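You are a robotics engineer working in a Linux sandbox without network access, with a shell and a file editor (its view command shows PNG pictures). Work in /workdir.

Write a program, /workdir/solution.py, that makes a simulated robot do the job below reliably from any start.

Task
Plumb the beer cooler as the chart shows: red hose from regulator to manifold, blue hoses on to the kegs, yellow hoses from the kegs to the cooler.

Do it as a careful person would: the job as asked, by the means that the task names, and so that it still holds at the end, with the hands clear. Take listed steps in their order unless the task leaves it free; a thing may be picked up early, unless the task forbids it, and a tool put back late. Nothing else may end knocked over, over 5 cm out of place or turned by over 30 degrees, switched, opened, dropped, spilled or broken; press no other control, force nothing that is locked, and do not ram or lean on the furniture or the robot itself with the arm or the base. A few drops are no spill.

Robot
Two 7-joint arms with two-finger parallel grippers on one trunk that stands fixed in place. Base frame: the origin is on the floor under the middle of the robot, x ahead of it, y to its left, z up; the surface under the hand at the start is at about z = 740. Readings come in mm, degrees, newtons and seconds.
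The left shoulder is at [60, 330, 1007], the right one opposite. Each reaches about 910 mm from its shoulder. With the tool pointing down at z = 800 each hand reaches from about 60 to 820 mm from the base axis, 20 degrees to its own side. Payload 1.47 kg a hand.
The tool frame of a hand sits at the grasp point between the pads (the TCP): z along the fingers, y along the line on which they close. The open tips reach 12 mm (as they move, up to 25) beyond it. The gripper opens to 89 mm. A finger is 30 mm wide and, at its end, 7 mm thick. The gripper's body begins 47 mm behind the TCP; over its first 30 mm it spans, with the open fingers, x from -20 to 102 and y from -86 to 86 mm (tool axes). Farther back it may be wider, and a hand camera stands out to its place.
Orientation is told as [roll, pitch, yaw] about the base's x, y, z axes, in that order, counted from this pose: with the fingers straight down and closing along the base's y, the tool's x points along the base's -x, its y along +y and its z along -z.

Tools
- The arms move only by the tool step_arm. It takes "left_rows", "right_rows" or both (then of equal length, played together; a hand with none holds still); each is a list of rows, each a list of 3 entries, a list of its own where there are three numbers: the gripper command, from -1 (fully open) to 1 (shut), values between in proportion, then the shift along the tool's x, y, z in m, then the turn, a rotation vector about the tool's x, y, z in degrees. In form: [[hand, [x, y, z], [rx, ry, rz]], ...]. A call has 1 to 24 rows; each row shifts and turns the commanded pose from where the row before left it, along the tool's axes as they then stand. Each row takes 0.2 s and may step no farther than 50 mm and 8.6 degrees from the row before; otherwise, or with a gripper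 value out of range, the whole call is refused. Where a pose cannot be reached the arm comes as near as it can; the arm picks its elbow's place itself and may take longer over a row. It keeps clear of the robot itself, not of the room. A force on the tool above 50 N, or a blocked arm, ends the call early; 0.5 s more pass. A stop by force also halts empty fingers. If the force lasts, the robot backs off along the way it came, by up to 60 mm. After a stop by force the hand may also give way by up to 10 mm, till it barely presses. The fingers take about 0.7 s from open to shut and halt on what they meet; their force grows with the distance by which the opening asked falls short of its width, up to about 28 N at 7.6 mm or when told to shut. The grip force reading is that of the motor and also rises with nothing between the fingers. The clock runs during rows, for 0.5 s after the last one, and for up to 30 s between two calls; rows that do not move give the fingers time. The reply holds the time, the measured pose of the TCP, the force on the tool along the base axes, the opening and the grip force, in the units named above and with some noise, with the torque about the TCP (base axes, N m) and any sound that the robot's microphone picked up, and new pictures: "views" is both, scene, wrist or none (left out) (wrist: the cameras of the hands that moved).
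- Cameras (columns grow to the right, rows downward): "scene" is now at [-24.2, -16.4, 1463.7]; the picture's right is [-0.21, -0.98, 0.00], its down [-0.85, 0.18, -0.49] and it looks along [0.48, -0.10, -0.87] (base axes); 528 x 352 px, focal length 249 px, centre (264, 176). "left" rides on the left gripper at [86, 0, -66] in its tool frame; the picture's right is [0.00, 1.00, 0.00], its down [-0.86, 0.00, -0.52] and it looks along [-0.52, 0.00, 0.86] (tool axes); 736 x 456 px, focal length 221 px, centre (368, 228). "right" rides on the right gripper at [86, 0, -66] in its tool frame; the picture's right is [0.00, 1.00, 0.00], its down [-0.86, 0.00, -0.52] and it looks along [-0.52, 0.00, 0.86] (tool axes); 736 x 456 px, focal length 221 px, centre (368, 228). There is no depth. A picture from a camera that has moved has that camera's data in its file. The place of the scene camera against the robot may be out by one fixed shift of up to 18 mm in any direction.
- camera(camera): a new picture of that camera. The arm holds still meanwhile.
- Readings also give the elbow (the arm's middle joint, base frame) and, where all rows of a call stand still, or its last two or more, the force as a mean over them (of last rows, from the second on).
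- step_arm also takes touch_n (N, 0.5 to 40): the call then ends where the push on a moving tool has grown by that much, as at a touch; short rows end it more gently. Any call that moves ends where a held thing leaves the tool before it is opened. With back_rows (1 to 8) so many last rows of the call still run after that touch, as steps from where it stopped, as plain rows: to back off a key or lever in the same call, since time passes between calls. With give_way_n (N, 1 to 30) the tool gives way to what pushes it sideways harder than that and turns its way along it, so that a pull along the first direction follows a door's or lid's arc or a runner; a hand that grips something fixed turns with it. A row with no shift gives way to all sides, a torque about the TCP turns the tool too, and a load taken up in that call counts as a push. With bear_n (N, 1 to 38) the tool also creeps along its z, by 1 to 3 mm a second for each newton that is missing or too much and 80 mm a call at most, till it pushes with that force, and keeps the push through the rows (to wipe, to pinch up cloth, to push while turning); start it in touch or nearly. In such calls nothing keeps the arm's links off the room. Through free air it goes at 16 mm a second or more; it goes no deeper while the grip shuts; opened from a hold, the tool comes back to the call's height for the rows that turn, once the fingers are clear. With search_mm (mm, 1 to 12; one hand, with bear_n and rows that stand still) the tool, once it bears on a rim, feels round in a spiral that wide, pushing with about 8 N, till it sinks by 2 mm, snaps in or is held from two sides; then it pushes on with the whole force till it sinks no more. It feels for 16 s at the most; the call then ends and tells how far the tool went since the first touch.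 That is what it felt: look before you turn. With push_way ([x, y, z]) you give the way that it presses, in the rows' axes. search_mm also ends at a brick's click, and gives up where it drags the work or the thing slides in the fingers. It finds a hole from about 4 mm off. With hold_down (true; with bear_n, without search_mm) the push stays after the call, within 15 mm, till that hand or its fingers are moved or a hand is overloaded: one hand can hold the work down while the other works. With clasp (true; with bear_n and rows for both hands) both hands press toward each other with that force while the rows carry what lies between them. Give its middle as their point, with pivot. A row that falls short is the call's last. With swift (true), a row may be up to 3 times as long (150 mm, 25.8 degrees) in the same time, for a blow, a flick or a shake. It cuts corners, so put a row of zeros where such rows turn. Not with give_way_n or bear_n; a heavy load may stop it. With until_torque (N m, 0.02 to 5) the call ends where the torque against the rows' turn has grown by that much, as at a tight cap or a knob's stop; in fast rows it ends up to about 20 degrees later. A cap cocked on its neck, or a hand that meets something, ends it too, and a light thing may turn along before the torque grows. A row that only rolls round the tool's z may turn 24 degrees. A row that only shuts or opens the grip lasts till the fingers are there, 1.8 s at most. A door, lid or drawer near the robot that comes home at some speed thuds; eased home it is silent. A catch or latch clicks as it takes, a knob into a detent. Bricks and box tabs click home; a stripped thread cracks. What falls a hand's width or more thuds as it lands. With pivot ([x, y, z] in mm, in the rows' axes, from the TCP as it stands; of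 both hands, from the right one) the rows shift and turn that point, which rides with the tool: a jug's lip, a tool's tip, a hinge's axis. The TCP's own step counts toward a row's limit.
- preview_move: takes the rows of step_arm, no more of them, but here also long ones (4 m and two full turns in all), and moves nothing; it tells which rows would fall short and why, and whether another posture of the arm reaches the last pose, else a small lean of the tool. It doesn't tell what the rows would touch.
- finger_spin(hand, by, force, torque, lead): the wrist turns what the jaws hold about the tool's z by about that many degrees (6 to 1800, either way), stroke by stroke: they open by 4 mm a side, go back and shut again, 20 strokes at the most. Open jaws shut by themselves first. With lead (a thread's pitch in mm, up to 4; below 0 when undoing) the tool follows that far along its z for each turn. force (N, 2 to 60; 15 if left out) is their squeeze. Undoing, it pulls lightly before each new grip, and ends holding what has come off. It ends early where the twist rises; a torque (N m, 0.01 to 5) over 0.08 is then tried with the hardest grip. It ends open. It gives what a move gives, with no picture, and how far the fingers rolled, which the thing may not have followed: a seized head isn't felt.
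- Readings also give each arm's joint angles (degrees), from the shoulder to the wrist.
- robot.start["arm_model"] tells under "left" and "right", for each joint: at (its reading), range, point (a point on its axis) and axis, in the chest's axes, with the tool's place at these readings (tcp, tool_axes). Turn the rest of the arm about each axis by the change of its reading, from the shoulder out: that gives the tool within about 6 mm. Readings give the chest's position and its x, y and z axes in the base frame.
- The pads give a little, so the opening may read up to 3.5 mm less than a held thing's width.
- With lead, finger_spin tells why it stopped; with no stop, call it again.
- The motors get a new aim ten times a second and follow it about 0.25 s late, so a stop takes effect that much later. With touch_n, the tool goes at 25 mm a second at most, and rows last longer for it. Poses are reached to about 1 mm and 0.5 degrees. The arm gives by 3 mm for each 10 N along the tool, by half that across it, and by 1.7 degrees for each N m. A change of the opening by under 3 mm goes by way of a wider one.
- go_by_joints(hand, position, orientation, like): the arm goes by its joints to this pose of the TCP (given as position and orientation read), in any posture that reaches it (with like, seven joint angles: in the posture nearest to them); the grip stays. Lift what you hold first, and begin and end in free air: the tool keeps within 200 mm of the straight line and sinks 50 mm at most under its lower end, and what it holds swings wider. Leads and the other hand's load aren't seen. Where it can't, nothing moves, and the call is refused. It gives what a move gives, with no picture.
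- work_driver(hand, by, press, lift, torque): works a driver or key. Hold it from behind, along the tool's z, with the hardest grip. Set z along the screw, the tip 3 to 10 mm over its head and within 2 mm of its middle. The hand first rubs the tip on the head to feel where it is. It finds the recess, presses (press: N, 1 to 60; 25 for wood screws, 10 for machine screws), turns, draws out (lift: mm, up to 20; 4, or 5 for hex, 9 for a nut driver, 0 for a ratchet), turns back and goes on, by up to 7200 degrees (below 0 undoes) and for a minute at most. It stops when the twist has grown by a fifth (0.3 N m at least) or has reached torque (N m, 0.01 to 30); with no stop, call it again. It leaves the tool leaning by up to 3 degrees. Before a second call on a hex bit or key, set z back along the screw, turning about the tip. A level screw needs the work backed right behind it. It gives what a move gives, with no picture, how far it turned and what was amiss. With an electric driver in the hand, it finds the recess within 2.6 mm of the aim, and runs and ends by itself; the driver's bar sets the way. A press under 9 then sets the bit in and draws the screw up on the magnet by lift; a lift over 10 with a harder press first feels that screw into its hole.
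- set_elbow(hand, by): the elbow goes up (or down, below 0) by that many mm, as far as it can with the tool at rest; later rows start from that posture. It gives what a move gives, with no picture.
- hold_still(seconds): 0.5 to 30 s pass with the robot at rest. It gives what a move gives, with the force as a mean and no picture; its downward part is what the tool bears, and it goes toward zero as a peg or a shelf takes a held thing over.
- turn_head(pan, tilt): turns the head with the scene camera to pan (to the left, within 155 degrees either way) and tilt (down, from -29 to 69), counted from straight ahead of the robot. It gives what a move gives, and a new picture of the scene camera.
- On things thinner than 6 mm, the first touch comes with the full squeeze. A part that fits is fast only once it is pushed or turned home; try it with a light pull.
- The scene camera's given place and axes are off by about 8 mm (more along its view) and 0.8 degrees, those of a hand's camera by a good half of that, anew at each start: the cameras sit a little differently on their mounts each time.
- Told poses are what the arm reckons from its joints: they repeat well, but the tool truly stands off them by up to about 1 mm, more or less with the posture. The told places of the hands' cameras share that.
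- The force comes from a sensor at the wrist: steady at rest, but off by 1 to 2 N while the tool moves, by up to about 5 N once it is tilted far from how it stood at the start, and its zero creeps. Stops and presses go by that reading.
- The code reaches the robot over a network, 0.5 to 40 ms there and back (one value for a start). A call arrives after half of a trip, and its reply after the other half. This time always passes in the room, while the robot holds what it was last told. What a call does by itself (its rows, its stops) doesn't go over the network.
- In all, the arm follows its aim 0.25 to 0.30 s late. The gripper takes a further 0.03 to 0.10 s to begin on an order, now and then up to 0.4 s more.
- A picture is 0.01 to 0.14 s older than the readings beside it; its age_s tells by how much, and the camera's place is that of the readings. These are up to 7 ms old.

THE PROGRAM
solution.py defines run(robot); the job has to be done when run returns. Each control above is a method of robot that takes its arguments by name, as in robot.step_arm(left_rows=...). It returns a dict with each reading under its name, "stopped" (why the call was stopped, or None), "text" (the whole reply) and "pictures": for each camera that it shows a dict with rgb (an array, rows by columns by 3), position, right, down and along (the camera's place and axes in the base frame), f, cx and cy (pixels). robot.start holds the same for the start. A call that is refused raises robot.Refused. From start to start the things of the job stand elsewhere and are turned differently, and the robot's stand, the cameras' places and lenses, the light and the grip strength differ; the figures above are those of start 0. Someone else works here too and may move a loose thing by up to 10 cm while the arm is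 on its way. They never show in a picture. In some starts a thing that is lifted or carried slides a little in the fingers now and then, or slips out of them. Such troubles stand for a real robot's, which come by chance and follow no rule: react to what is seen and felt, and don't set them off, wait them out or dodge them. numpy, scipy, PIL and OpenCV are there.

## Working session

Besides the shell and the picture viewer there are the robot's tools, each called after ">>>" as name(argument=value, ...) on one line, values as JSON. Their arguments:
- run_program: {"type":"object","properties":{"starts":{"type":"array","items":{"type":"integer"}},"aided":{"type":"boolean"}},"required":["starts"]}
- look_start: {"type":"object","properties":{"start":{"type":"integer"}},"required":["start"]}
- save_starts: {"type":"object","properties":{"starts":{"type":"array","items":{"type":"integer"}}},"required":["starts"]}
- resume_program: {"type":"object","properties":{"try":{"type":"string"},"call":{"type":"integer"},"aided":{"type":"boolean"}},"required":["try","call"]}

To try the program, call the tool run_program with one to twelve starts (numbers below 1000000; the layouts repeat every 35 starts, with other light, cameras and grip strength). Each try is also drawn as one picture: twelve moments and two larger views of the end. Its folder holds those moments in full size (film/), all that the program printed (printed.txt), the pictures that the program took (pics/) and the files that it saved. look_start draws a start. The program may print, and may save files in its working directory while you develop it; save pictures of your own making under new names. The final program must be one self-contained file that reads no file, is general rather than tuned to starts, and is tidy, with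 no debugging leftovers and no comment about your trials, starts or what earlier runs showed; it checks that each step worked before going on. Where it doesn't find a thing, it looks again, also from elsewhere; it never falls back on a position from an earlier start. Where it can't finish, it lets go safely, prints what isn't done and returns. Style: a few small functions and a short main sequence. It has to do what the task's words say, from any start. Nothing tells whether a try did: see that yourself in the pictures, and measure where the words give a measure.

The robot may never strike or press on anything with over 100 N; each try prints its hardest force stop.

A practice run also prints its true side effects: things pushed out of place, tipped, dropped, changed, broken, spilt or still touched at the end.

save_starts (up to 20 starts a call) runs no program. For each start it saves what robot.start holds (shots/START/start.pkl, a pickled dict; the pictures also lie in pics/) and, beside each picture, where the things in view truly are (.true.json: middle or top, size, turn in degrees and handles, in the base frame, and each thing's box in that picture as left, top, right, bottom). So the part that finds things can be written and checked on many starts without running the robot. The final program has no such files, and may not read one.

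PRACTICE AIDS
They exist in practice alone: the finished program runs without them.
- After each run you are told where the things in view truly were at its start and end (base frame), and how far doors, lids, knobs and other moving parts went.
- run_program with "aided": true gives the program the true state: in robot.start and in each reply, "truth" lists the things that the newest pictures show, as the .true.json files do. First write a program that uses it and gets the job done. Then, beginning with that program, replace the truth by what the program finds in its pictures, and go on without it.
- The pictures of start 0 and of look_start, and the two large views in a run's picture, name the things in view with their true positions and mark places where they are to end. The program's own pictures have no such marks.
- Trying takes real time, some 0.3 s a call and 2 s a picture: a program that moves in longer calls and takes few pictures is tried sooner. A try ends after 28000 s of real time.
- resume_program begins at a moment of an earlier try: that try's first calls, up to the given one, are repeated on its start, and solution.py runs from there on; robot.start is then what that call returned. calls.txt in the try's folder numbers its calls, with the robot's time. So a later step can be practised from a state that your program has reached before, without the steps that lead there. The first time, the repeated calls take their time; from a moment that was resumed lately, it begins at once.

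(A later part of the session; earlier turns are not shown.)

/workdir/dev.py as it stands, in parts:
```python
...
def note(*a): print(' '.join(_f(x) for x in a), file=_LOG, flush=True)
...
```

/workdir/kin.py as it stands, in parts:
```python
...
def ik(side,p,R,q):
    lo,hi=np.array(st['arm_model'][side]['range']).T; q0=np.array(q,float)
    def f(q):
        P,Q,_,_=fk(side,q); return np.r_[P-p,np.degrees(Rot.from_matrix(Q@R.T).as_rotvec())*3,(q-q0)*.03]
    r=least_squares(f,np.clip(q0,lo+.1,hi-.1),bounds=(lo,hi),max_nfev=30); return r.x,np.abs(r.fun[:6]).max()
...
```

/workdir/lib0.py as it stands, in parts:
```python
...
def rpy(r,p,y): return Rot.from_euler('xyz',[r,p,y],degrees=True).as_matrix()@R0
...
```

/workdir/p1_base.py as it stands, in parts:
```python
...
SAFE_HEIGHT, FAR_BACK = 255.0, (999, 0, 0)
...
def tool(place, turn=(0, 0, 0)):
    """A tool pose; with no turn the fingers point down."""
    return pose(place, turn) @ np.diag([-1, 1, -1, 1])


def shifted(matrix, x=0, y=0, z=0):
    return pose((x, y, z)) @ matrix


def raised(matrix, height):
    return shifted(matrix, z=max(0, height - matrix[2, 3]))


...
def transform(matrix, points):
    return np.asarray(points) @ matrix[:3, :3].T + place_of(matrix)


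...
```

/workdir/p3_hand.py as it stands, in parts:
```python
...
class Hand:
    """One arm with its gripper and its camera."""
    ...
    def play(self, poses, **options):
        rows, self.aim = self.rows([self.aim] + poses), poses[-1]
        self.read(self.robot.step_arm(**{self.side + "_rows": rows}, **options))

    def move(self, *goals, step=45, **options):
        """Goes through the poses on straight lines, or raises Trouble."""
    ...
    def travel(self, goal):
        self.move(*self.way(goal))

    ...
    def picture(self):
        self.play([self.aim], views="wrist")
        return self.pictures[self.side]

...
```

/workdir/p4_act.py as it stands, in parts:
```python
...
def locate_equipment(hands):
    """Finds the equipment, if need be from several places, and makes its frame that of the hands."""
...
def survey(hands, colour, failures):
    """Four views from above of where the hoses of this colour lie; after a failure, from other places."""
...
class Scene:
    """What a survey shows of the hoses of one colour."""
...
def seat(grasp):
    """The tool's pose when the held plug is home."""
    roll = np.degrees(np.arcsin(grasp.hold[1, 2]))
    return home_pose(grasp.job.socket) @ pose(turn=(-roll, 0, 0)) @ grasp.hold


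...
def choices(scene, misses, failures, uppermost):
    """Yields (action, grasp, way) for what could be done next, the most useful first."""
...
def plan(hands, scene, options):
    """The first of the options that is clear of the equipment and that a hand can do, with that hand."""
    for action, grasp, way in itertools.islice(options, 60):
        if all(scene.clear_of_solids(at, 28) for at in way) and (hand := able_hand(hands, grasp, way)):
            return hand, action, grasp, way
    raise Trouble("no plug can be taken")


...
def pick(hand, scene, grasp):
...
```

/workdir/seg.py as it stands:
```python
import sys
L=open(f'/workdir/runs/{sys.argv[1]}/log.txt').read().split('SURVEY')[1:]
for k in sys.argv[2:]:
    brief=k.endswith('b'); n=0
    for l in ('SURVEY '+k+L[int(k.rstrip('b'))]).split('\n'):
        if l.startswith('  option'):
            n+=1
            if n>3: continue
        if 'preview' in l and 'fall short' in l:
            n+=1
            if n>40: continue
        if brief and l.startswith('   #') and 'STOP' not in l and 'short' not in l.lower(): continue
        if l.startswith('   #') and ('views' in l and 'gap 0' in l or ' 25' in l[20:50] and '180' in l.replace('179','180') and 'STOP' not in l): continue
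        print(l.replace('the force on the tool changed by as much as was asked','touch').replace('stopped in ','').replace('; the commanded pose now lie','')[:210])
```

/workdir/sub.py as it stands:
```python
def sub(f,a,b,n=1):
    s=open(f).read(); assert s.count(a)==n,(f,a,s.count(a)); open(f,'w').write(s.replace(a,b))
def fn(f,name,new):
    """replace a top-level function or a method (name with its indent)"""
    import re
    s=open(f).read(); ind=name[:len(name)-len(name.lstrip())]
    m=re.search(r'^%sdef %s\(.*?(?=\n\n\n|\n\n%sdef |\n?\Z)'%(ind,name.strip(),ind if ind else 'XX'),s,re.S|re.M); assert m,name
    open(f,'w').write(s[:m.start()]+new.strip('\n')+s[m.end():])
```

>>> run_program(starts=[54,63,69,45,41,46,48,49,51,56], aided=true)

```text
start 54: the program ran to its end; ended at 1118 s after 481 calls; force stops 0; side effects: none; picture: runs/018_start54/film.png
truly, at the start (base frame, mm): red hose middle [347.0, 190.0, 746.0]; red hose plug middle [381.0, 67.0, 748.0], turned 9.0 degrees; red hose plug middle [457.0, 118.0, 748.0], turned 47.0 degrees; blue hose middle [339.0, 50.0, 744.0]; blue hose plug middle [342.0, -104.0, 748.0], turned -173.0 degrees; blue hose plug middle [390.0, -105.0, 748.0], turned 175.0 degrees; blue hose middle [222.0, 39.0, 744.0]; blue hose plug middle [240.0, -119.0, 748.0], turned 174.0 degrees; blue hose plug middle [281.0, -108.0, 748.0], turned 53.0 degrees; yellow hose middle [330.0, -377.0, 745.0]; yellow hose plug middle [373.0, -227.0, 748.0], turned -22.0 degrees; yellow hose plug middle [390.0, -230.0, 748.0], turned -18.0 degrees; yellow hose middle [266.0, -393.0, 750.0]; yellow hose plug middle [186.0, -259.0, 749.0], turned 16.0 degrees; yellow hose plug middle [231.0, -241.0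, 748.0], turned 10.0 degrees
truly, at the end (base frame, mm): red hose middle [370.0, 197.0, 769.0]; red hose plug middle [488.0, 145.0, 790.0], turned -84.0 degrees; red hose plug middle [488.0, 250.0, 790.0], turned 95.0 degrees; blue hose middle [383.0, -121.0, 816.0]; blue hose plug middle [516.0, -246.0, 928.0], turned -94.0 degrees; blue hose plug middle [488.0, 45.0, 790.0], turned -85.0 degrees; blue hose middle [367.0, -21.0, 821.0]; blue hose plug middle [516.0, -76.0, 928.0], turned -90.0 degrees; blue hose plug middle [488.0, 95.0, 790.0], turned -95.0 degrees; yellow hose middle [399.0, -278.0, 851.0]; yellow hose plug middle [488.0, -441.0, 790.0], turned -91.0 degrees; yellow hose plug middle [516.0, -124.0, 928.0], turned -89.0 degrees; yellow hose middle [381.0, -380.0, 838.0]; yellow hose plug middle [516.0, -294.0, 928.0], turned -106.0 degrees; yellow hose plug middle [488.0, -509.0, 790.0], turned 91.0 degrees
All five hoses are plugged in as the chart shows.

start 63: the program ran to its end; ended at 1524 s after 612 calls; force stops 1, the hardest at 50 N; side effects: none; picture: runs/018_start63/film.png
truly, at the start (base frame, mm): red hose middle [499.0, 350.0, 744.0]; red hose plug middle [510.0, 226.0, 748.0], turned 16.0 degrees; red hose plug middle [550.0, 237.0, 748.0], turned 130.0 degrees; blue hose middle [540.0, 123.0, 757.0]; blue hose plug middle [531.0, -21.0, 748.0], turned 179.0 degrees; blue hose plug middle [575.0, -20.0, 748.0], turned 1.0 degrees; blue hose middle [395.0, 270.0, 744.0]; blue hose plug middle [335.0, 123.0, 748.0], turned 139.0 degrees; blue hose plug middle [376.0, 113.0, 748.0], turned 22.0 degrees; yellow hose middle [392.0, -145.0, 748.0]; yellow hose plug middle [416.0, 8.0, 749.0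], turned -144.0 degrees; yellow hose plug middle [469.0, -8.0, 748.0], turned 151.0 degrees; yellow hose middle [380.0, -238.0, 748.0]; yellow hose plug middle [302.0, -107.0, 750.0], turned -2.0 degrees; yellow hose plug middle [337.0, -87.0, 748.0], turned 25.0 degrees
truly, at the end (base frame, mm): red hose middle [485.0, 336.0, 769.0]; red hose plug middle [588.0, 400.0, 790.0], turned 75.0 degrees; red hose plug middle [588.0, 295.0, 790.0], turned 91.0 degrees; blue hose middle [506.0, 37.0, 853.0]; blue hose plug middle [588.0, 195.0, 790.0], turned -89.0 degrees; blue hose plug middle [616.0, -96.0, 928.0], turned 90.0 degrees; blue hose middle [474.0, 128.0, 819.0]; blue hose plug middle [616.0, 74.0, 928.0], turned -90.0 degrees; blue hose plug middle [588.0, 245.0, 790.0], turned -57.0 degrees; yellow hose middle [470.0, -226.0, 826.0]; yellow hose plug middle [588.0, -359.0, 790.0], turned -93.0 degrees; yellow hose plug middle [616.0, -144.0, 928.0], turned 95.0 degrees; yellow hose middle [497.0, -120.0, 833.0]; yellow hose plug middle [588.0, -291.0, 790.0], turned -91.0 degrees; yellow hose plug middle [616.0, 26.0, 928.0], turned -83.0 degrees
All five hoses are plugged in as the chart shows.

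start 69: the program ran to its end; ended at 1782 s after 761 calls; force stops 0; side effects: none; picture: runs/018_start69/film.png
truly, at the start (base frame, mm): red hose middle [518.0, 185.0, 744.0]; red hose plug middle [450.0, 84.0, 748.0], turned -18.0 degrees; red hose plug middle [487.0, 63.0, 748.0], turned 129.0 degrees; blue hose middle [463.0, -10.0, 744.0]; blue hose plug middle [505.0, -123.0, 748.0], turned 77.0 degrees; blue hose plug middle [542.0, -143.0, 748.0], turned 110.0 degrees; blue hose middle [333.0, 178.0, 744.0]; blue hose plug middle [311.0, 21.0, 748.0], turned 153.0 degrees; blue hose plug middle [353.0, 21.0, 748.0], turned 37.0 degrees; yellow hose middle [384.0, -315.0, 747.0]; yellow hose plug middle [437.0, -168.0, 748.0], turned -35.0 degrees; yellow hose plug middle [505.0, -216.0, 750.0], turned -140.0 degrees; yellow hose middle [373.0, -371.0, 745.0]; yellow hose plug middle [237.0, -253.0, 748.0], turned -170.0 degrees; yellow hose plug middle [440.0, -204.0, 749.0], turned -122.0 degrees
truly, at the end (base frame, mm): red hose middle [421.0, 241.0, 769.0]; red hose plug middle [538.0, 195.0, 790.0], turned -86.0 degrees; red hose plug middle [538.0, 300.0, 790.0], turned 95.0 degrees; blue hose middle [478.0, -80.0, 817.0]; blue hose plug middle [538.0, 95.0, 790.0], turned 93.0 degrees; blue hose plug middle [566.0, -195.0, 928.0], turned -94.0 degrees; blue hose middle [417.0, 29.0, 822.0]; blue hose plug middle [566.0, -26.0, 928.0], turned -90.0 degrees; blue hose plug middle [538.0, 145.0, 790.0], turned -75.0 degrees; yellow hose middle [442.0, -217.0, 838.0]; yellow hose plug middle [566.0, -74.0, 928.0], turned 93.0 degrees; yellow hose plug middle [538.0, -391.0, 790.0], turned -98.0 degrees; yellow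 hose middle [306.0, -393.0, 733.0]; yellow hose plug middle [173.0, -354.0, 544.0], turned -124.0 degrees; yellow hose plug middle [538.0, -459.0, 790.0], turned -91.0 degrees
Not finished: the yellow plugs could not all be put home. Never plugged: ['keg 2 BIERE']

start 45: the program ran to its end; ended at 1352 s after 586 calls; force stops 0; side effects: none; picture: runs/018_start45/film.png
truly, at the start (base frame, mm): red hose middle [487.0, 248.0, 748.0]; red hose plug middle [533.0, 137.0, 755.0], turned -91.0 degrees; red hose plug middle [569.0, 162.0, 749.0], turned 172.0 degrees; blue hose middle [537.0, 201.0, 744.0]; blue hose plug middle [440.0, 75.0, 748.0], turned 29.0 degrees; blue hose plug middle [477.0, 54.0, 748.0], turned 0.0 degrees; blue hose middle [274.0, 246.0, 730.0]; blue hose plug middle [308.0, 90.0, 748.0], turned -160.0 degrees; blue hose plug middle [360.0, 118.0, 748.0], turned -150.0 degrees; yellow hose middle [527.0, -213.0, 745.0]; yellow hose plug middle [553.0, -81.0, 748.0], turned 119.0 degrees; yellow hose plug middle [593.0, -69.0, 748.0], turned 92.0 degrees; yellow hose middle [439.0, -238.0, 744.0]; yellow hose plug middle [441.0, -80.0, 748.0], turned 18.0 degrees; yellow hose plug middle [482.0, -86.0, 748.0], turned 109.0 degrees
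truly, at the end (base frame, mm): red hose middle [483.0, 287.0, 775.0]; red hose plug middle [588.0, 245.0, 790.0], turned 95.0 degrees; red hose plug middle [588.0, 350.0, 790.0], turned 92.0 degrees; blue hose middle [497.0, -17.0, 815.0]; blue hose plug middle [616.0, -146.0, 928.0], turned -90.0 degrees; blue hose plug middle [588.0, 145.0, 790.0], turned 104.0 degrees; blue hose middle [352.0, 192.0, 704.0]; blue hose plug middle [587.0, 195.0, 789.0], turned -89.0 degrees; yellow hose middle [376.0, -139.0, 744.0]; yellow hose plug middle [433.0, -14.0, 750.0], turned -152.0 degrees; yellow hose plug middle [398.0, 16.0, 748.0], turned -91.0 degrees; yellow hose middle [494.0, -240.0, 744.0]; yellow hose plug middle [456.0, -87.0, 748.0], turned -176.0 degrees; yellow hose plug middle [476.0, -83.0, 748.0], turned 15.0 degrees
Not finished: the blue plugs could not all be put home. Never plugged: ['keg 1 GAZ', 'keg 1 BIERE', 'keg 2 BIERE', 'cooler 1', 'cooler 2']

start 41: the program ran to its end; ended at 2422 s after 1145 calls; force stops 0; side effects: set yellow hose is still touched; picture: runs/018_start41/film.png
truly, at the start (base frame, mm): red hose middle [355.0, 249.0, 744.0]; red hose plug middle [405.0, 137.0, 748.0], turned 80.0 degrees; red hose plug middle [436.0, 155.0, 748.0], turned -174.0 degrees; blue hose middle [294.0, 297.0, 746.0]; blue hose plug middle [290.0, 138.0, 748.0], turned 178.0 degrees; blue hose plug middle [337.0, 144.0, 748.0], turned -138.0 degrees; blue hose middle [281.0, 118.0, 744.0]; blue hose plug middle [292.0, -12.0, 748.0], turned 19.0 degrees; blue hose plug middle [330.0, -29.0, 748.0], turned 54.0 degrees; yellow hose middle [348.0, -289.0, 745.0]; yellow hose plug middle [391.0, -139.0, 748.0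], turned -24.0 degrees; yellow hose plug middle [412.0, -144.0, 748.0], turned -17.0 degrees; yellow hose middle [294.0, -323.0, 745.0]; yellow hose plug middle [281.0, -166.0, 748.0], turned 7.0 degrees; yellow hose plug middle [298.0, -166.0, 748.0], turned -92.0 degrees
truly, at the end (base frame, mm): red hose middle [370.0, 297.0, 774.0]; red hose plug middle [488.0, 350.0, 790.0], turned 76.0 degrees; red hose plug middle [488.0, 245.0, 790.0], turned 91.0 degrees; blue hose middle [368.0, 80.0, 821.0]; blue hose plug middle [516.0, 24.0, 928.0], turned -91.0 degrees; blue hose plug middle [488.0, 195.0, 790.0], turned -94.0 degrees; blue hose middle [405.0, -42.0, 807.0]; blue hose plug middle [516.0, -146.0, 928.0], turned -97.0 degrees; blue hose plug middle [488.0, 145.0, 790.0], turned 87.0 degrees; yellow hose middle [176.0, -435.0, 743.0]; yellow hose plug middle [314.0, -361.0, 748.0], turned 111.0 degrees; yellow hose plug middle [329.0, -394.0, 748.0], turned 110.0 degrees; yellow hose middle [315.0, -307.0, 767.0]; yellow hose plug middle [311.0, -124.0, 748.0], turned 179.0 degrees; yellow hose plug middle [485.0, -341.0, 789.0], turned 94.0 degrees
Not finished: the yellow plugs could not all be put home. Never plugged: ['keg 1 BIERE', 'keg 2 BIERE', 'cooler 1', 'cooler 2']

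start 46: the program ran to its end; ended at 1389 s after 566 calls; force stops 0; side effects: none; picture: runs/018_start46/film.png
truly, at the start (base frame, mm): red hose middle [538.0, 136.0, 744.0]; red hose plug middle [502.0, 18.0, 748.0], turned -3.0 degrees; red hose plug middle [544.0, 13.0, 748.0], turned 140.0 degrees; blue hose middle [487.0, -28.0, 744.0]; blue hose plug middle [545.0, -173.0, 748.0], turned 176.0 degrees; blue hose plug middle [583.0, -156.0, 748.0], turned 79.0 degrees; blue hose middle [405.0, 147.0, 744.0]; blue hose plug middle [331.0, 7.0, 748.0], turned 134.0 degrees; blue hose plug middle [371.0, -8.0, 748.0], turned 15.0 degrees; yellow hose middle [479.0, -231.0, 744.0]; yellow hose plug middle [371.0, -115.0, 748.0], turned 45.0 degrees; yellow hose plug middle [405.0, -91.0, 748.0], turned 67.0 degrees; yellow hose middle [472.0, -349.0, 745.0]; yellow hose plug middle [409.0, -201.0, 748.0], turned 49.0 degrees; yellow hose plug middle [481.0, -187.0, 754.0], turned -71.0 degrees
truly, at the end (base frame, mm): red hose middle [470.0, 197.0, 769.0]; red hose plug middle [588.0, 145.0, 790.0], turned -86.0 degrees; red hose plug middle [588.0, 250.0, 790.0], turned 89.0 degrees; blue hose middle [496.0, -122.0, 812.0]; blue hose plug middle [616.0, -246.0, 928.0], turned -90.0 degrees; blue hose plug middle [588.0, 45.0, 790.0], turned 89.0 degrees; blue hose middle [481.0, -19.0, 817.0]; blue hose plug middle [616.0, -76.0, 928.0], turned -89.0 degrees; blue hose plug middle [588.0, 95.0, 790.0], turned 92.0 degrees; yellow hose middle [501.0, -270.0, 838.0]; yellow hose plug middle [616.0, -124.0, 928.0], turned 84.0 degrees; yellow hose middle [481.0, -377.0, 830.0]; yellow hose plug middle [588.0, -509.0, 790.0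], turned -89.0 degrees; yellow hose plug middle [616.0, -294.0, 928.0], turned 71.0 degrees
All five hoses are plugged in as the chart shows.

start 48: the program ran to its end; ended at 1519 s after 635 calls; force stops 5, the hardest at 71 N; side effects: none; picture: runs/018_start48/film.png
truly, at the start (base frame, mm): red hose middle [363.0, 218.0, 744.0]; red hose plug middle [387.0, 95.0, 748.0], turned 40.0 degrees; red hose plug middle [425.0, 112.0, 748.0], turned 87.0 degrees; blue hose middle [276.0, 100.0, 756.0]; blue hose plug middle [393.0, -5.0, 748.0], turned 36.0 degrees; blue hose plug middle [404.0, 13.0, 748.0], turned 107.0 degrees; blue hose middle [214.0, 269.0, 744.0]; blue hose plug middle [224.0, 111.0, 748.0], turned -170.0 degrees; blue hose plug middle [266.0, 120.0, 748.0], turned -170.0 degrees; yellow hose middle [342.0, -182.0, 744.0]; yellow hose plug middle [319.0, -23.0, 748.0], turned 19.0 degrees; yellow hose plug middle [361.0, -28.0, 748.0], turned 90.0 degrees; yellow hose middle [302.0, -311.0, 744.0]; yellow hose plug middle [258.0, -158.0, 748.0], turned 35.0 degrees; yellow hose plug middle [299.0, -152.0, 748.0], turned 118.0 degrees
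truly, at the end (base frame, mm): red hose middle [370.0, 298.0, 768.0]; red hose plug middle [488.0, 245.0, 790.0], turned -91.0 degrees; red hose plug middle [488.0, 350.0, 790.0], turned 175.0 degrees; blue hose middle [377.0, -18.0, 829.0]; blue hose plug middle [488.0, 145.0, 790.0], turned 89.0 degrees; blue hose plug middle [516.0, -146.0, 927.0], turned -79.0 degrees; blue hose middle [368.0, 79.0, 820.0]; blue hose plug middle [516.0, 24.0, 928.0], turned -97.0 degrees; blue hose plug middle [488.0, 195.0, 790.0], turned 96.0 degrees; yellow hose middle [368.0, -283.0, 822.0]; yellow hose plug middle [516.0, -194.0, 928.0], turned -88.0 degrees; yellow hose plug middle [487.0, -409.0, 790.0], turned -78.0 degrees; yellow hose middle [384.0, -169.0, 832.0]; yellow hose plug middle [488.0, -341.0, 790.0], turned -91.0 degrees; yellow hose plug middle [516.0, -24.0, 927.0], turned -92.0 degrees
All five hoses are plugged in as the chart shows.

start 49: the program ran to its end; ended at 1811 s after 724 calls; force stops 0; side effects: none; picture: runs/018_start49/film.png
truly, at the start (base frame, mm): red hose middle [416.0, 279.0, 744.0]; red hose plug middle [468.0, 167.0, 748.0], turned 152.0 degrees; red hose plug middle [503.0, 191.0, 748.0], turned -173.0 degrees; blue hose middle [492.0, 208.0, 746.0]; blue hose plug middle [440.0, 63.0, 748.0], turned 157.0 degrees; blue hose plug middle [480.0, 51.0, 748.0], turned -8.0 degrees; blue hose middle [251.0, 208.0, 743.0]; blue hose plug middle [301.0, 57.0, 748.0], turned -154.0 degrees; blue hose plug middle [339.0, 76.0, 748.0], turned -154.0 degrees; yellow hose middle [411.0, -243.0, 746.0]; yellow hose plug middle [472.0, -93.0, 748.0], turned -27.0 degrees; yellow hose plug middle [505.0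, -119.0, 748.0], turned -28.0 degrees; yellow hose middle [396.0, -211.0, 749.0]; yellow hose plug middle [320.0, -72.0, 748.0], turned -150.0 degrees; yellow hose plug middle [357.0, -63.0, 749.0], turned -136.0 degrees
truly, at the end (base frame, mm): red hose middle [422.0, 344.0, 768.0]; blue hose middle [431.0, 25.0, 820.0]; blue hose middle [418.0, 129.0, 821.0]; yellow hose middle [314.0, -200.0, 749.0]; yellow hose plug middle [538.0, -291.0, 790.0], turned -90.0 degrees; yellow hose plug middle [181.0, -183.0, 563.0], turned 56.0 degrees; yellow hose middle [348.0, -98.0, 813.0]; yellow hose plug middle [167.0, -204.0, 632.0], turned 37.0 degrees
Not finished: the yellow plugs could not all be put home. Never plugged: ['keg 2 BIERE', 'cooler 2']

start 51: the program ran to its end; ended at 1206 s after 511 calls; force stops 0; side effects: none; picture: runs/018_start51/film.png
truly, at the start (base frame, mm): red hose middle [378.0, 247.0, 745.0]; red hose plug middle [400.0, 125.0, 754.0], turned 123.0 degrees; red hose plug middle [458.0, 148.0, 750.0], turned 44.0 degrees; blue hose middle [307.0, 59.0, 750.0]; blue hose plug middle [376.0, -81.0, 748.0], turned -141.0 degrees; blue hose plug middle [411.0, -58.0, 748.0], turned -151.0 degrees; blue hose middle [389.0, 128.0, 745.0]; blue hose plug middle [284.0, 9.0, 748.0], turned -35.0 degrees; blue hose plug middle [319.0, -14.0, 748.0], turned -34.0 degrees; yellow hose middle [455.0, -272.0, 744.0]; yellow hose plug middle [480.0, -116.0, 748.0], turned 8.0 degrees; yellow hose plug middle [520.0, -128.0, 748.0], turned 107.0 degrees; yellow hose middle [359.0, -350.0, 744.0]; yellow hose plug middle [329.0, -195.0, 748.0], turned 28.0 degrees; yellow hose plug middle [371.0, -192.0, 748.0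], turned 127.0 degrees
truly, at the end (base frame, mm): red hose middle [420.0, 251.0, 769.0]; red hose plug middle [538.0, 195.0, 790.0], turned -92.0 degrees; red hose plug middle [538.0, 300.0, 790.0], turned -77.0 degrees; blue hose middle [455.0, -61.0, 822.0]; blue hose plug middle [566.0, -196.0, 928.0], turned -90.0 degrees; blue hose plug middle [538.0, 95.0, 790.0], turned -83.0 degrees; blue hose middle [422.0, 26.0, 822.0]; blue hose plug middle [566.0, -26.0, 928.0], turned -91.0 degrees; blue hose plug middle [538.0, 145.0, 790.0], turned 40.0 degrees; yellow hose middle [453.0, -219.0, 835.0]; yellow hose plug middle [538.0, -391.0, 790.0], turned 89.0 degrees; yellow hose plug middle [566.0, -74.0, 928.0], turned -83.0 degrees; yellow hose middle [433.0, -328.0, 830.0]; yellow hose plug middle [538.0, -459.0, 790.0], turned 90.0 degrees; yellow hose plug middle [566.0, -244.0, 928.0], turned 89.0 degrees
All five hoses are plugged in as the chart shows.

start 56: the program ran to its end; ended at 1428 s after 621 calls; force stops 0; side effects: none; picture: runs/018_start56/film.png
truly, at the start (base frame, mm): red hose middle [348.0, 293.0, 747.0]; red hose plug middle [393.0, 176.0, 748.0], turned -139.0 degrees; red hose plug middle [446.0, 212.0, 749.0], turned -119.0 degrees; blue hose middle [389.0, 207.0, 753.0]; blue hose plug middle [374.0, 55.0, 748.0], turned 8.0 degrees; blue hose plug middle [417.0, 51.0, 748.0], turned 13.0 degrees; blue hose middle [335.0, 183.0, 745.0]; blue hose plug middle [253.0, 47.0, 748.0], turned -23.0 degrees; blue hose plug middle [292.0, 31.0, 748.0], turned -22.0 degrees; yellow hose middle [377.0, -262.0, 744.0]; yellow hose plug middle [404.0, -106.0, 748.0], turned 7.0 degrees; yellow hose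 plug middle [444.0, -118.0, 748.0], turned 107.0 degrees; yellow hose middle [266.0, -219.0, 744.0]; yellow hose plug middle [219.0, -68.0, 748.0], turned 34.0 degrees; yellow hose plug middle [260.0, -61.0, 748.0], turned 134.0 degrees
truly, at the end (base frame, mm): red hose middle [371.0, 345.0, 773.0]; red hose plug middle [488.0, 400.0, 790.0], turned 55.0 degrees; red hose plug middle [488.0, 295.0, 790.0], turned 91.0 degrees; blue hose middle [384.0, 35.0, 820.0]; blue hose plug middle [516.0, -96.0, 928.0], turned 91.0 degrees; blue hose plug middle [488.0, 195.0, 790.0], turned 95.0 degrees; blue hose middle [365.0, 131.0, 830.0]; blue hose plug middle [488.0, 245.0, 790.0], turned 80.0 degrees; blue hose plug middle [516.0, 74.0, 928.0], turned -87.0 degrees; yellow hose middle [399.0, -121.0, 842.0]; yellow hose plug middle [488.0, -291.0, 790.0], turned 104.0 degrees; yellow hose plug middle [516.0, 26.0, 928.0], turned -38.0 degrees; yellow hose middle [389.0, -231.0, 817.0]; yellow hose plug middle [516.0, -144.0, 928.0], turned -93.0 degrees; yellow hose plug middle [488.0, -359.0, 790.0], turned -95.0 degrees
All five hoses are plugged in as the chart shows.
```

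```bash
cd /workdir; cat tr.py
```

```text
import sys,glob,re
for d in sorted(glob.glob(f'/workdir/runs/{sys.argv[1]}*')):
    L=open(d+'/log.txt').read().split('SURVEY')[1:]; out=[]
    for k,t in enumerate(L):
        m=re.search(r'\n== (\w+) \w+ (.*?) (INSERT|DRAG|LIFT) <[^>]*> (\S+)',t); tr=re.search(r'TROUBLE \w+ (.*)',t)
        s=f'{k}{t.split()[0][0]}'+('' if not m else ('I' if m[3]=='INSERT' else 'L' if m[3]=='LIFT' else 'D' if m[4][0]=='1' else 'H')+('~' if m[3]=='INSERT' and 'uncurled False' in t else ''))
        if tr: s+='('+next((v for a,v in {'under':'under','do not hold':'hold','snap':'snap','no plug':'none','apart':'apart','no longer':'gone'}.items() if a in tr[1]),tr[1][:50])+')'
        if 'pop' in t: s+='POP'
        if 'thud' in t: s+='THUD'
        if re.search(r'STOP.*(limit|blocked|overload)',t): s+='FORCE'
        out.append(s)
    print(d.split('/')[-1],*out)
```

```bash
cd /workdir && python3 - <<'EOF'
from sub import *
sub('tr.py',"<[^>]*> (\\S+)',t)","<[^>]*> (\\S+) <(\\S+)',t)")
sub('tr.py',"else 'H')","else 'P' if m[5]=='31.5' else 'H')")
sub('tr.py',"tr[1][:50]","tr[1][-30:]")
sub('tr.py',"        out.append(s)","        if out and s.endswith('(none)') and out[-1].rstrip('+').endswith('(none)'): out[-1]+='+'\n        else: out.append(s)")
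EOF
python3 tr.py 018
```

```text
018_start41 0yL 1y 2b 3rL 4r 5rH 6rI(under) 7rI 8rI 9r 10bI 11bI 12bI 13bI 14b 15yH 16yD 17yD 18yI(the hand is caught) 19yD 20yI(the arm fell short) 21yD 22yD 23yI~(, as far along as the tool got) 24yD 25yD 26yH 27yD 28yH 29yH 30yI~(, as far along as the tool got) 31yD 32yP 33yI~(, as far along as the tool got) 34yH 35yH 36yD 37yH 38yD 39yH 40yD 41yH 42yD
018_start45 0yL 1yL 2b 3r 4rP 5rI 6rH 7rI 8r 9bI 10bI 11bI 12b(none) 13bH 14b(none) 15bH 16bH(gone) 17bH(the hand is caught) 18b(none) 19bH 20b(none) 21bH 22bH 23bH 24bH 25b(none) 26bH 27b(none)
018_start46 0yL 1y 2b 3r 4rI 5rI 6r 7bI~(under) 8bI~(under) 9bH 10bI 11bP 12b(apart) 13bI 14bH 15bI 16bI 17b 18yI~ 19yP 20yI 21yP 22yI~ 23yI 24y 25r 26b 27y
018_start48 0yL 1yL 2b 3r 4rI 5rI 6r 7bP 8bI 9bH(gone) 10bH 11bI~ 12bI 13bI 14b 15yI 16yI 17yH 18yP(gone) 19yP(gone) 20yI(under) 21yI 22yI(the hand is caught)FORCE 23yHFORCE 24yIPOP 25y 26r 27b 28y
018_start49 0yL 1y 2b 3rL 4r 5rH 6rI 7rH(hold) 8rI(, as far along as the tool got) 9rD(, as far along as the tool got) 10rH(, as far along as the tool got) 11rH(under) 12rH(under) 13rH(the arm fell short) 14rH 15rI 16r 17bI 18bI 19bI 20bI 21b 22yH 23yP 24yP 25yI~(the arm fell short) 26yI(the arm fell short) 27yI 28y(apart) 29yI 30y(none) 31yP(gone) 32y(none)+++++
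018_start51 0y 1bL 2bL 3rL 4r 5rH 6rH 7rI 8rI 9r 10bI 11bI 12bI 13bI 14b 15yH 16yI~ 17yI 18yI~ 19yI 20y 21r 22b 23y
018_start54 0yL 1yL 2b 3r 4rI 5rI 6r 7bI 8bI 9bI 10bI 11b 12y(none) 13yH(under) 14yH 15yI~ 16yI 17yI~ 18yI 19y 20r 21b 22y
018_start56 0y 1bL 2bL 3rL 4r 5rP 6rI 7rI 8r 9bI~ 10bH 11bI 12bH 13bI 14bI 15b 16yI~ 17yI 18yI(the arm fell short) 19yI 20yI(under) 21yI(under) 22yH 23yI 24y 25r 26b 27y
018_start63 0yL 1yL 2b 3r 4rI~ 5rHTHUD 6rI~ 7r 8bI~ 9bI~ 10bI 11bI 12b 13y(none) 14yH 15y(none) 16yH 17yI~ 18yI 19yH 20yP 21yI(the hand is caught)FORCE 22yI(, as far along as the tool got) 23yIPOP 24yI 25y 26r 27b 28y
018_start69 0yL 1yL 2b 3r 4rI 5rI 6r 7bI 8bH(, as far along as the tool got) 9bH 10bI 11bI 12bI(hold) 13bI(hold) 14bH 15bI 16b 17yP 18yI 19yI 20yP 21yI 22yH 23yH(the hand is caught)POP 24yI 25yH 26yH 27y(none)+++ 31yH 32yH 33y(none)+++
```

```bash
cd /workdir && python3 story3.py 018_41:0,1,15-27,30-33,36,42; python3 seg.py 018_start41 18 | cut -c1-190 | head -40
```

```text
SURVEY 18 yellow [V438 V440 V442 V444]
 plug yellow <-198.9 -81.9 8.0|0.0 0.0 95.4> mis 0.10 err [-0.85, -0.17, -1.77]
 plug yellow <-251.2 -98.3 8.0|0.0 0.0 123.0> mis 0.14 err [-0.07, -0.87, 0.23]
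 plug yellow <-174.0 -394.2 8.0|0.0 -0.0 21.6> mis 0.13 err [-0.73, 0.31, 0.23]
 plug yellow <-194.7 -344.7 8.0|0.0 -0.0 24.5> mis 0.15 err [-1.48, 0.88, 0.23]
 costs {(0, 1):14 (0, 2):60 (0, 3):60 (1, 2):60 (1, 3):60 (2, 3):23} [[0 1] [2 3]]
  option <-198.3 -88.9 26.5|-0.0 -0.0 -84.6> 28 17.09 10.32 13.29
  option <-198.3 -88.9 26.5|0.0 0.0 95.4> 28 17.09 20.00 12.88
   #445 preview right right hand would fall short: row 9, 10, 11, 12 (row 9: joint 1, 3, 7 at its end (1 is at the shoulder); short by 13.0 mm and 6.0 degrees; another posture of the arm rea
   #446 preview right right hand would fall short: row 9, 10, 11, 12 (row 9: joint 1, 3, 7 at its end (1 is at the shoulder); short by 13.0 mm and 6.0 degrees; another posture of the arm rea
   #447 preview right every row is in reach
plan cpu 1.8
== right yellow cooler 1 INSERT <-198.9 -81.9 8.0|0.0 0.0 95.4> 16.00 <-7.0 -5.2 20.9|14.0 0.0 0.0> 28 0 uncurled True <-21.0 -341.0 71.5|0.0 0.0 0.0>
   #448 t984 R 17 <-177.2 -72.7 96.6|14.1 0.3 95.5> F [-0.5, -0.1, 0.0] gap 0.0 J [-87, 128, 116]
close [0.06] [0.06] moved <0.0 -0.8 -0.0|0.0 0.0 -1.3>
   #450 t987 R 2 touch_n <-186.0 -88.0 54.3|14.0 0.2 94.1> F [-0.1, 0.0, 0.2] gap 0.0 J [-87, 127, 111]
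   #451 t988 R 1 <-186.0 -88.0 54.3|14.0 0.2 94.1> F [-0.2, 0.0, 0.1] gap 28.1 J [-87, 127, 111]
   #452 t990 R 6 touch_n <-192.2 -88.5 28.8|14.0 -0.1 94.0> F [-0.4, -0.8, 1.3] gap 28.1 J [-91, 133, 106]
   #453 t991 R 1 <-192.3 -88.5 28.8|14.0 -0.1 94.0> F [-0.5, 0.2, 0.0] gap 16.1 J [-91, 133, 106]
   #454 t997 R 24 <-115.5 -340.4 172.8|-0.2 -0.3 0.3> F [-0.6, 0.0, -0.2] gap 15.6 J [-60, 53, 147]
   #455 t999 R 5 <-65.6 -340.1 106.0|0.0 0.1 -0.2> F [-0.7, -0.2, 0.0] gap 15.6 J [-78, 76, 151]
   #456 t1000 R 1 views <-65.7 -340.3 106.1|0.0 0.1 -0.2> F [-0.9, -0.6, 0.1] gap 15.6 J [-78, 76, 151]
in hand [0.26] <2.5 0.1 0.6|0.0 -3.6 -0.0>
   #457 t1002 R 1 touch_n <-42.4 -340.5 70.0|0.2 1.7 -0.1> F [-0.6, -0.4, -0.4] gap 15.6 J [-100, 100, 152]
   #458 t1006 R 4 bear_n search_mm <-18.9 -341.0 68.9|0.0 6.4 -0.1> F [-0.2, -0.1, -0.7] gap 15.6 J [-112, 109, 152] HEARD snap STOP row 4 (right hand): it sank and bears again, or is held f
depth [3.33, 0.01, -2.57]
   #459 t1007 R 1 <-18.9 -341.1 68.9|0.0 6.4 -0.1> F [-0.5, -0.1, -0.2] gap 27.6 J [-112, 109, 152]
   #460 t1009 R 18 touch_n <-17.3 -341.3 88.5|0.0 6.0 -0.1> F [-2.3, -0.2, 1.2] gap 27.6 J [-108, 104, 153] STOP row 3 (right hand): touch; the commanded pose now l
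   #461 t1010 R 24 touch_n <-16.5 -340.7 83.2|0.1 5.6 -0.0> F [-2.5, -0.1, 0.4] gap 27.6 J [-109, 105, 152] STOP row 3 (right hand): touch; the commanded pose now l
   #462 t1012 R 17 touch_n <-17.0 -341.5 89.5|-0.0 5.8 -0.0> F [-3.8, 0.1, -0.7] gap 27.6 J [-108, 104, 153] STOP row 2 (right hand): touch; the commanded pose now l
   #463 t1013 R 24 touch_n <-16.2 -341.2 88.4|0.3 5.3 -0.0> F [-3.4, -0.6, 0.5] gap 27.6 J [-108, 104, 152] STOP row 2 (right hand): touch; the commanded pose now l
   #464 t1014 R 16 touch_n <-16.3 -341.4 93.4|0.2 5.5 -0.0> F [-3.8, 0.0, 0.4] gap 27.6 J [-107, 103, 153] STOP row 2 (right hand): touch; the commanded pose now l
   #465 t1015 R 24 touch_n <-15.8 -341.6 93.3|0.2 5.1 -0.0> F [-6.0, 0.1, 1.8] gap 27.6 J [-107, 102, 152] STOP row 2 (right hand): touch; the commanded pose now l
!! TROUBLE yellow the hand is caught
   #466 t1020 R 24 <-173.3 -455.6 286.5|1.1 -0.1 150.0> F [-0.4, 0.0, -0.4] gap 27.6 J [-41, 12, -2]
   #467 t1022 R 5 <-210.5 -479.5 289.6|-0.1 -0.1 179.9> F [-0.3, -0.1, 0.0] gap 27.6 J [-34, 1, -33]
   #468 t1025 R go_by_joints <-210.9 -480.0 290.0|0.0 -0.2 180.0> F [-0.4, -0.4, -0.4] gap 27.6 J [-126, 137, 23]
```

View /workdir/v/m.png

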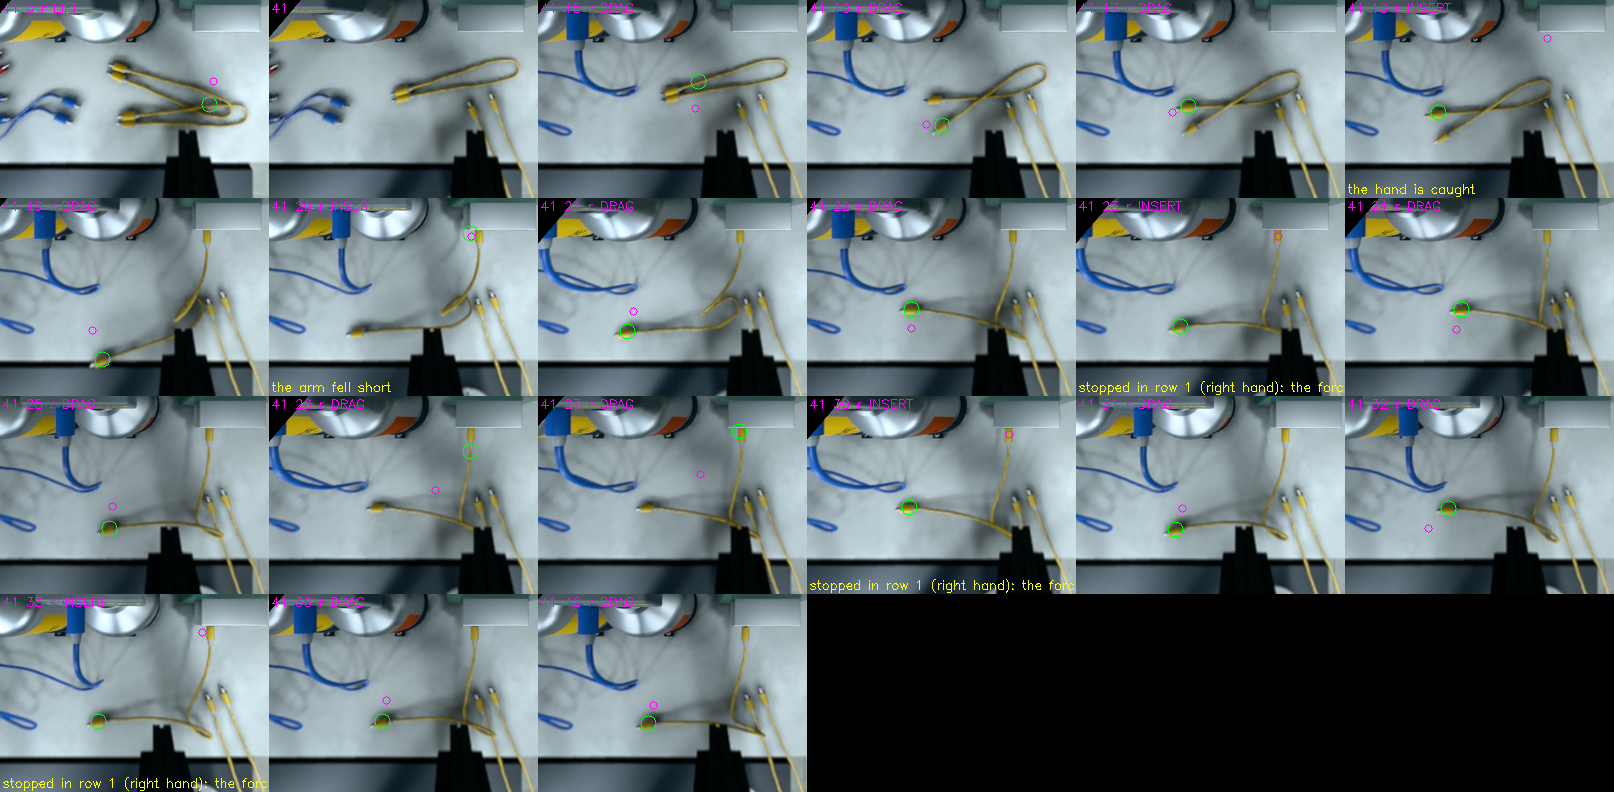

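```bash
cd /workdir && for r in 015 018; do echo $r $(cat runs/${r}_*/log.txt | grep -c "every row"); cat runs/${r}_*/log.txt | grep preview | grep -o "(row [0-9]*: [^(;]*" | sed 's/(row [0-9]*: //' | sort | uniq -c | sort -rn | head -8; done; cat > s.sh <<'EOF'
#!/bin/sh
# s.sh RUN k : compact log of the action in survey k
python3 seg.py $1 $2 | sed -n '/^==/,/TROUBLE [a-z]* /p' | sed 's/STOP row [0-9]* ([a-z]* hand)//; s/; the commanded.*//; s/it sank and bears.*/sank/; s/, / /g' | cut -c1-170 | tail -${3:-30}
EOF
chmod +x s.sh; ./s.sh 018_start48 22 14; ./s.sh 018_start48 23 12; ./s.sh 018_start63 21 14
```

```text
015 135
      6 the arm would meet the robot's body
      2 joint 1, 7 at its end 
      1 the arm would meet the other arm
018 215
    149 joint 1, 3, 7 at its end 
     42 the arm would meet the robot's body
     31 joint 1, 7 at its end 
     20 joint 3, 7 at its end 
      7 the arm is stretched
   #518 t1302 L 2 <-38.9 -194.7 241.3|-0.1 0.0 0.0> F [0.1 -0.3 -0.4] gap 16.0 J [24 67 -108]
   #519 t1303 L 1 views <-38.5 -194.4 241.3|-0.1 -0.1 0.0> F [0.2 -0.2 -0.5] gap 16.0 J [24 67 -108]
in hand [0.16] <-0.1 0.0 -0.3|0.0 1.2 0.3>
   #520 t1306 L 1 touch_n <-13.2 -194.2 205.6|0.2 -3.3 -0.6> F [0.3 -0.4 -0.1] gap 16.0 J [23 64 -109]
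   #521 t1309 L 4 bear_n search_mm <9.0 -195.0 205.7|1.0 -0.2 0.1> F [0.6 -0.3 -1.0] gap 16.0 J [34 60 -117] HEARD snap : sank
depth [2.25 -0.98 -0.93]
   #522 t1310 L 1 <9.0 -194.9 205.7|1.0 -0.2 0.1> F [0.2 0.2 -0.2] gap 28.5 J [34 60 -117]
   #523 t1311 L 5 touch_n <8.5 -194.6 218.7|1.0 -0.2 0.1> F [0.4 0.1 -0.1] gap 28.5 J [39 58 -120] SHORT
   #524 t1314 L 24 touch_n <9.8 -195.2 181.4|1.1 -0.3 0.1> F [-0.4 -0.5 2.4] gap 28.5 J [31 56 -116] : touch
   #525 t1316 L 8 touch_n <9.4 -194.7 219.0|0.9 -0.3 0.1> F [0.1 -0.2 -0.2] gap 28.5 J [40 52 -122] SHORT
   #526 t1319 L 24 touch_n <9.7 -195.4 181.4|1.0 -0.3 0.1> F [-0.4 -0.2 2.0] gap 28.5 J [31 55 -116] : touch
   #527 t1322 L 8 touch_n <9.1 -194.8 222.7|0.8 -0.4 0.1> F [0.4 -0.3 -0.3] gap 28.5 J [41 51 -122] SHORT
   #528 t1325 L 24 touch_n <12.1 -195.1 182.6|1.0 -0.1 0.0> F [-0.6 -0.1 -0.2] gap 28.5 J [32 51 -117] : touch
!! TROUBLE yellow the hand is caught
   #565 t1372 L 1 <-215.8 -271.2 55.3|0.2 0.0 -50.8> F [1.3 0.1 0.7] gap 5.7 J [27 76 -129]
   #566 t1376 L 17 touch_n <-227.3 -306.6 88.4|0.4 -0.3 -34.6> F [3.7 1.9 2.6] gap 5.7 J [36 76 -116] : touch
   #567 t1378 L 13 touch_n <-219.7 -305.0 70.5|1.0 -0.6 -34.5> F [4.1 1.9 2.8] gap 5.7 J [36 74 -116] : touch
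   #568 t1380 L 1 <-219.5 -305.4 70.3|1.2 -0.7 -34.5> F [0.4 0.2 -0.1] gap 17.5 J [36 74 -116]
   #569 t1388 L 18 touch_n <-222.1 -304.9 254.3|0.6 -0.4 -34.5> F [0.4 0.2 -0.1] gap 17.5 J [49 76 -126]
   #570 t1393 L 24 <-213.8 363.3 282.1|0.4 -0.2 148.2> F [0.0 -0.1 -0.1] gap 17.5 J [-109 142 15]
   #571 t1395 L 5 <-209.5 478.7 289.9|-0.1 -0.1 -180.0> F [0.6 -0.2 -0.2] gap 17.5 J [-124 137 24]
   #572 t1395 L go_by_joints <-209.7 478.8 289.9|-0.1 -0.1 179.9> F [0.1 0.0 -0.1] gap 17.5 J [-125 137 23]
 holds cooler 1 <1.1 -0.7 0.1|0.0 -0.1 -1.0> [0.07]
 holds keg 1 BIERE <1.1 -0.4 -0.1|0.0 -1.2 2.3> [0.1]
 holds cooler 2 <0.5 -0.2 -0.1|0.0 -1.4 -1.0> [0.09]

in hand [0.25] <1.8 0.1 0.8|-0.0 -4.5 0.1>
   #482 t1223 R 1 touch_n <-41.7 -408.9 66.8|-0.1 2.6 -0.2> F [-1.0 -0.2 -0.8] gap 15.6 J [-131 123 152]
   #483 t1226 R 4 bear_n search_mm <-24.1 -409.3 65.0|-0.2 5.4 0.3> F [-0.2 -0.4 -0.3] gap 15.6 J [-135 125 152] : sank
wiggle [0 -5 0] <2.4 -0.2 3.5|0.2 0.9 -0.5>
   #484 t1230 R 17 bear_n <-19.2 -408.8 66.1|-1.1 6.9 0.1> F [-3.9 -2.8 -3.1] gap 15.6 J [-135 124 152] HEARD snap : the force on the tool passed its limit at 50 N (the r
depth [2.18 0.28 -2.23]
   #485 t1230 R 1 <-20.1 -408.9 65.8|-0.5 7.6 0.3> F [-1.1 -0.3 -0.2] gap 28.5 J [-136 125 152]
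   #486 t1232 R 18 touch_n <-19.3 -409.2 76.6|-0.6 7.3 0.2> F [-2.3 -0.4 0.1] gap 28.5 J [-135 123 152] : touch
   #487 t1233 R 22 touch_n <-18.2 -409.2 75.7|-0.7 6.7 0.1> F [-3.7 0.3 1.2] gap 28.5 J [-134 123 152] : touch
   #488 t1234 R 17 touch_n <-18.4 -409.6 78.5|-0.8 6.8 0.1> F [-4.3 0.4 1.7] gap 28.5 J [-134 122 152] : touch
   #489 t1235 R 22 touch_n <-18.0 -409.7 77.3|-0.8 6.7 0.1> F [-3.1 -0.4 0.9] gap 28.5 J [-134 122 152] : touch
   #490 t1236 R 17 touch_n <-19.0 -408.5 81.0|-0.8 7.1 0.0> F [-4.2 0.2 0.9] gap 28.5 J [-133 121 152] : touch
   #491 t1237 R 23 touch_n <-17.8 -409.0 80.2|-1.0 6.5 -0.1> F [-4.2 1.0 1.3] gap 28.5 J [-133 121 152] : touch
!! TROUBLE yellow the hand is caught
```

```bash
cd /workdir && python3 story3.py 018_45:9,11,12,13 018_69:0,1,17,18,20-25 018_49:0,22-30
```

```text
(no output)
```

View /workdir/v/m.png

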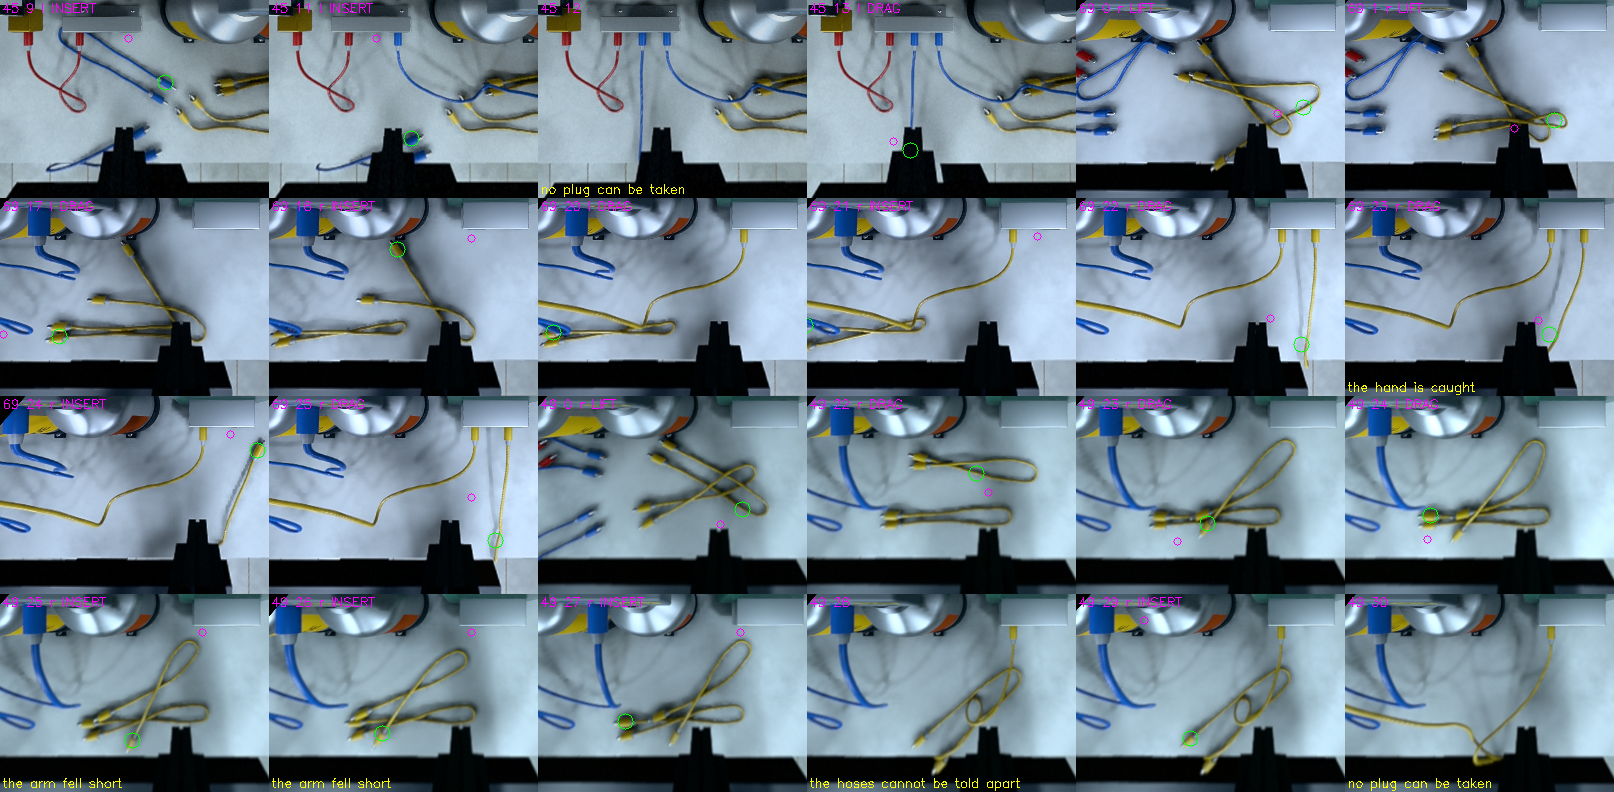

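```bash
cd /workdir && python3 - <<'EOF'
from kin import *
for pitch in (0,-15,-30):
  row=[]
  for r in (200,300,400,450,500,550,600):
    q=[54,-79,-43,136,-46,112,-120]; q,e=ik('left',[60+r,330,1000],rpy(0,pitch,20),[-60,40,90,100,-30,90,-120])
    for z in range(260,800,10):
        q,e=ik('left',[60+r,330,740+z],rpy(0,pitch,20),q)
        if e>1: break
    row.append((r,z-10))
  print(pitch,row)
EOF
cat > x_hang.py <<'EOF'

def run(robot):
    from PIL import Image
    hands = [Hand(robot, "left"), Hand(robot, "right")]
    locate_equipment(hands)
    scene = Scene(survey(hands, 'blue', 0), 'blue', set())
    hand, action, grasp, way = plan(hands, scene, choices(scene, [], 0, FAR_BACK))
    other = hands[hand is hands[0]]; ims=[]
    pick(hand, scene, grasp)
    other.travel(tool((-200, 420*other.sign, 250), (0, 0, 90*other.sign)))
    other.move(tool((-200, 420*other.sign, 200), (0, 55, 90*other.sign)))
    def shot():
        hand.play([hand.aim]*5)
        p=other.picture(); ims.append(p['rgb'][60:400,200:540]); note('T', hand.pose, *[transform(hand.frame,t['centre']).round() for t in p['truth'] if 'blue' in t['name']])
    for z in (200,300,380,460):
        with suppress(Trouble): hand.move(raised(hand.aim,z),step=25)
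        shot()
    goal=shifted(seat(grasp),x=-90)
    for z in (460,380,300,200,110):
        with suppress(Trouble): hand.move(raised(goal,z),step=25)
        shot()
    hand.move(shifted(seat(grasp), x=-45, z=35)); shot()
    Image.fromarray(np.vstack([np.hstack(ims[:5]),np.hstack(ims[5:])])).save('hang.png')
EOF
cat p1_base.py p2_vision.py p3_hand.py p4_act.py x_hang.py dev.py > solution.py
```

```text
0 [(200, 650), (300, 630), (400, 580), (450, 550), (500, 510), (550, 460), (600, 400)]
-15 [(200, 690), (300, 670), (400, 630), (450, 610), (500, 580), (550, 540), (600, 490)]
-30 [(200, 730), (300, 720), (400, 690), (450, 670), (500, 650), (550, 620), (600, 580)]
```

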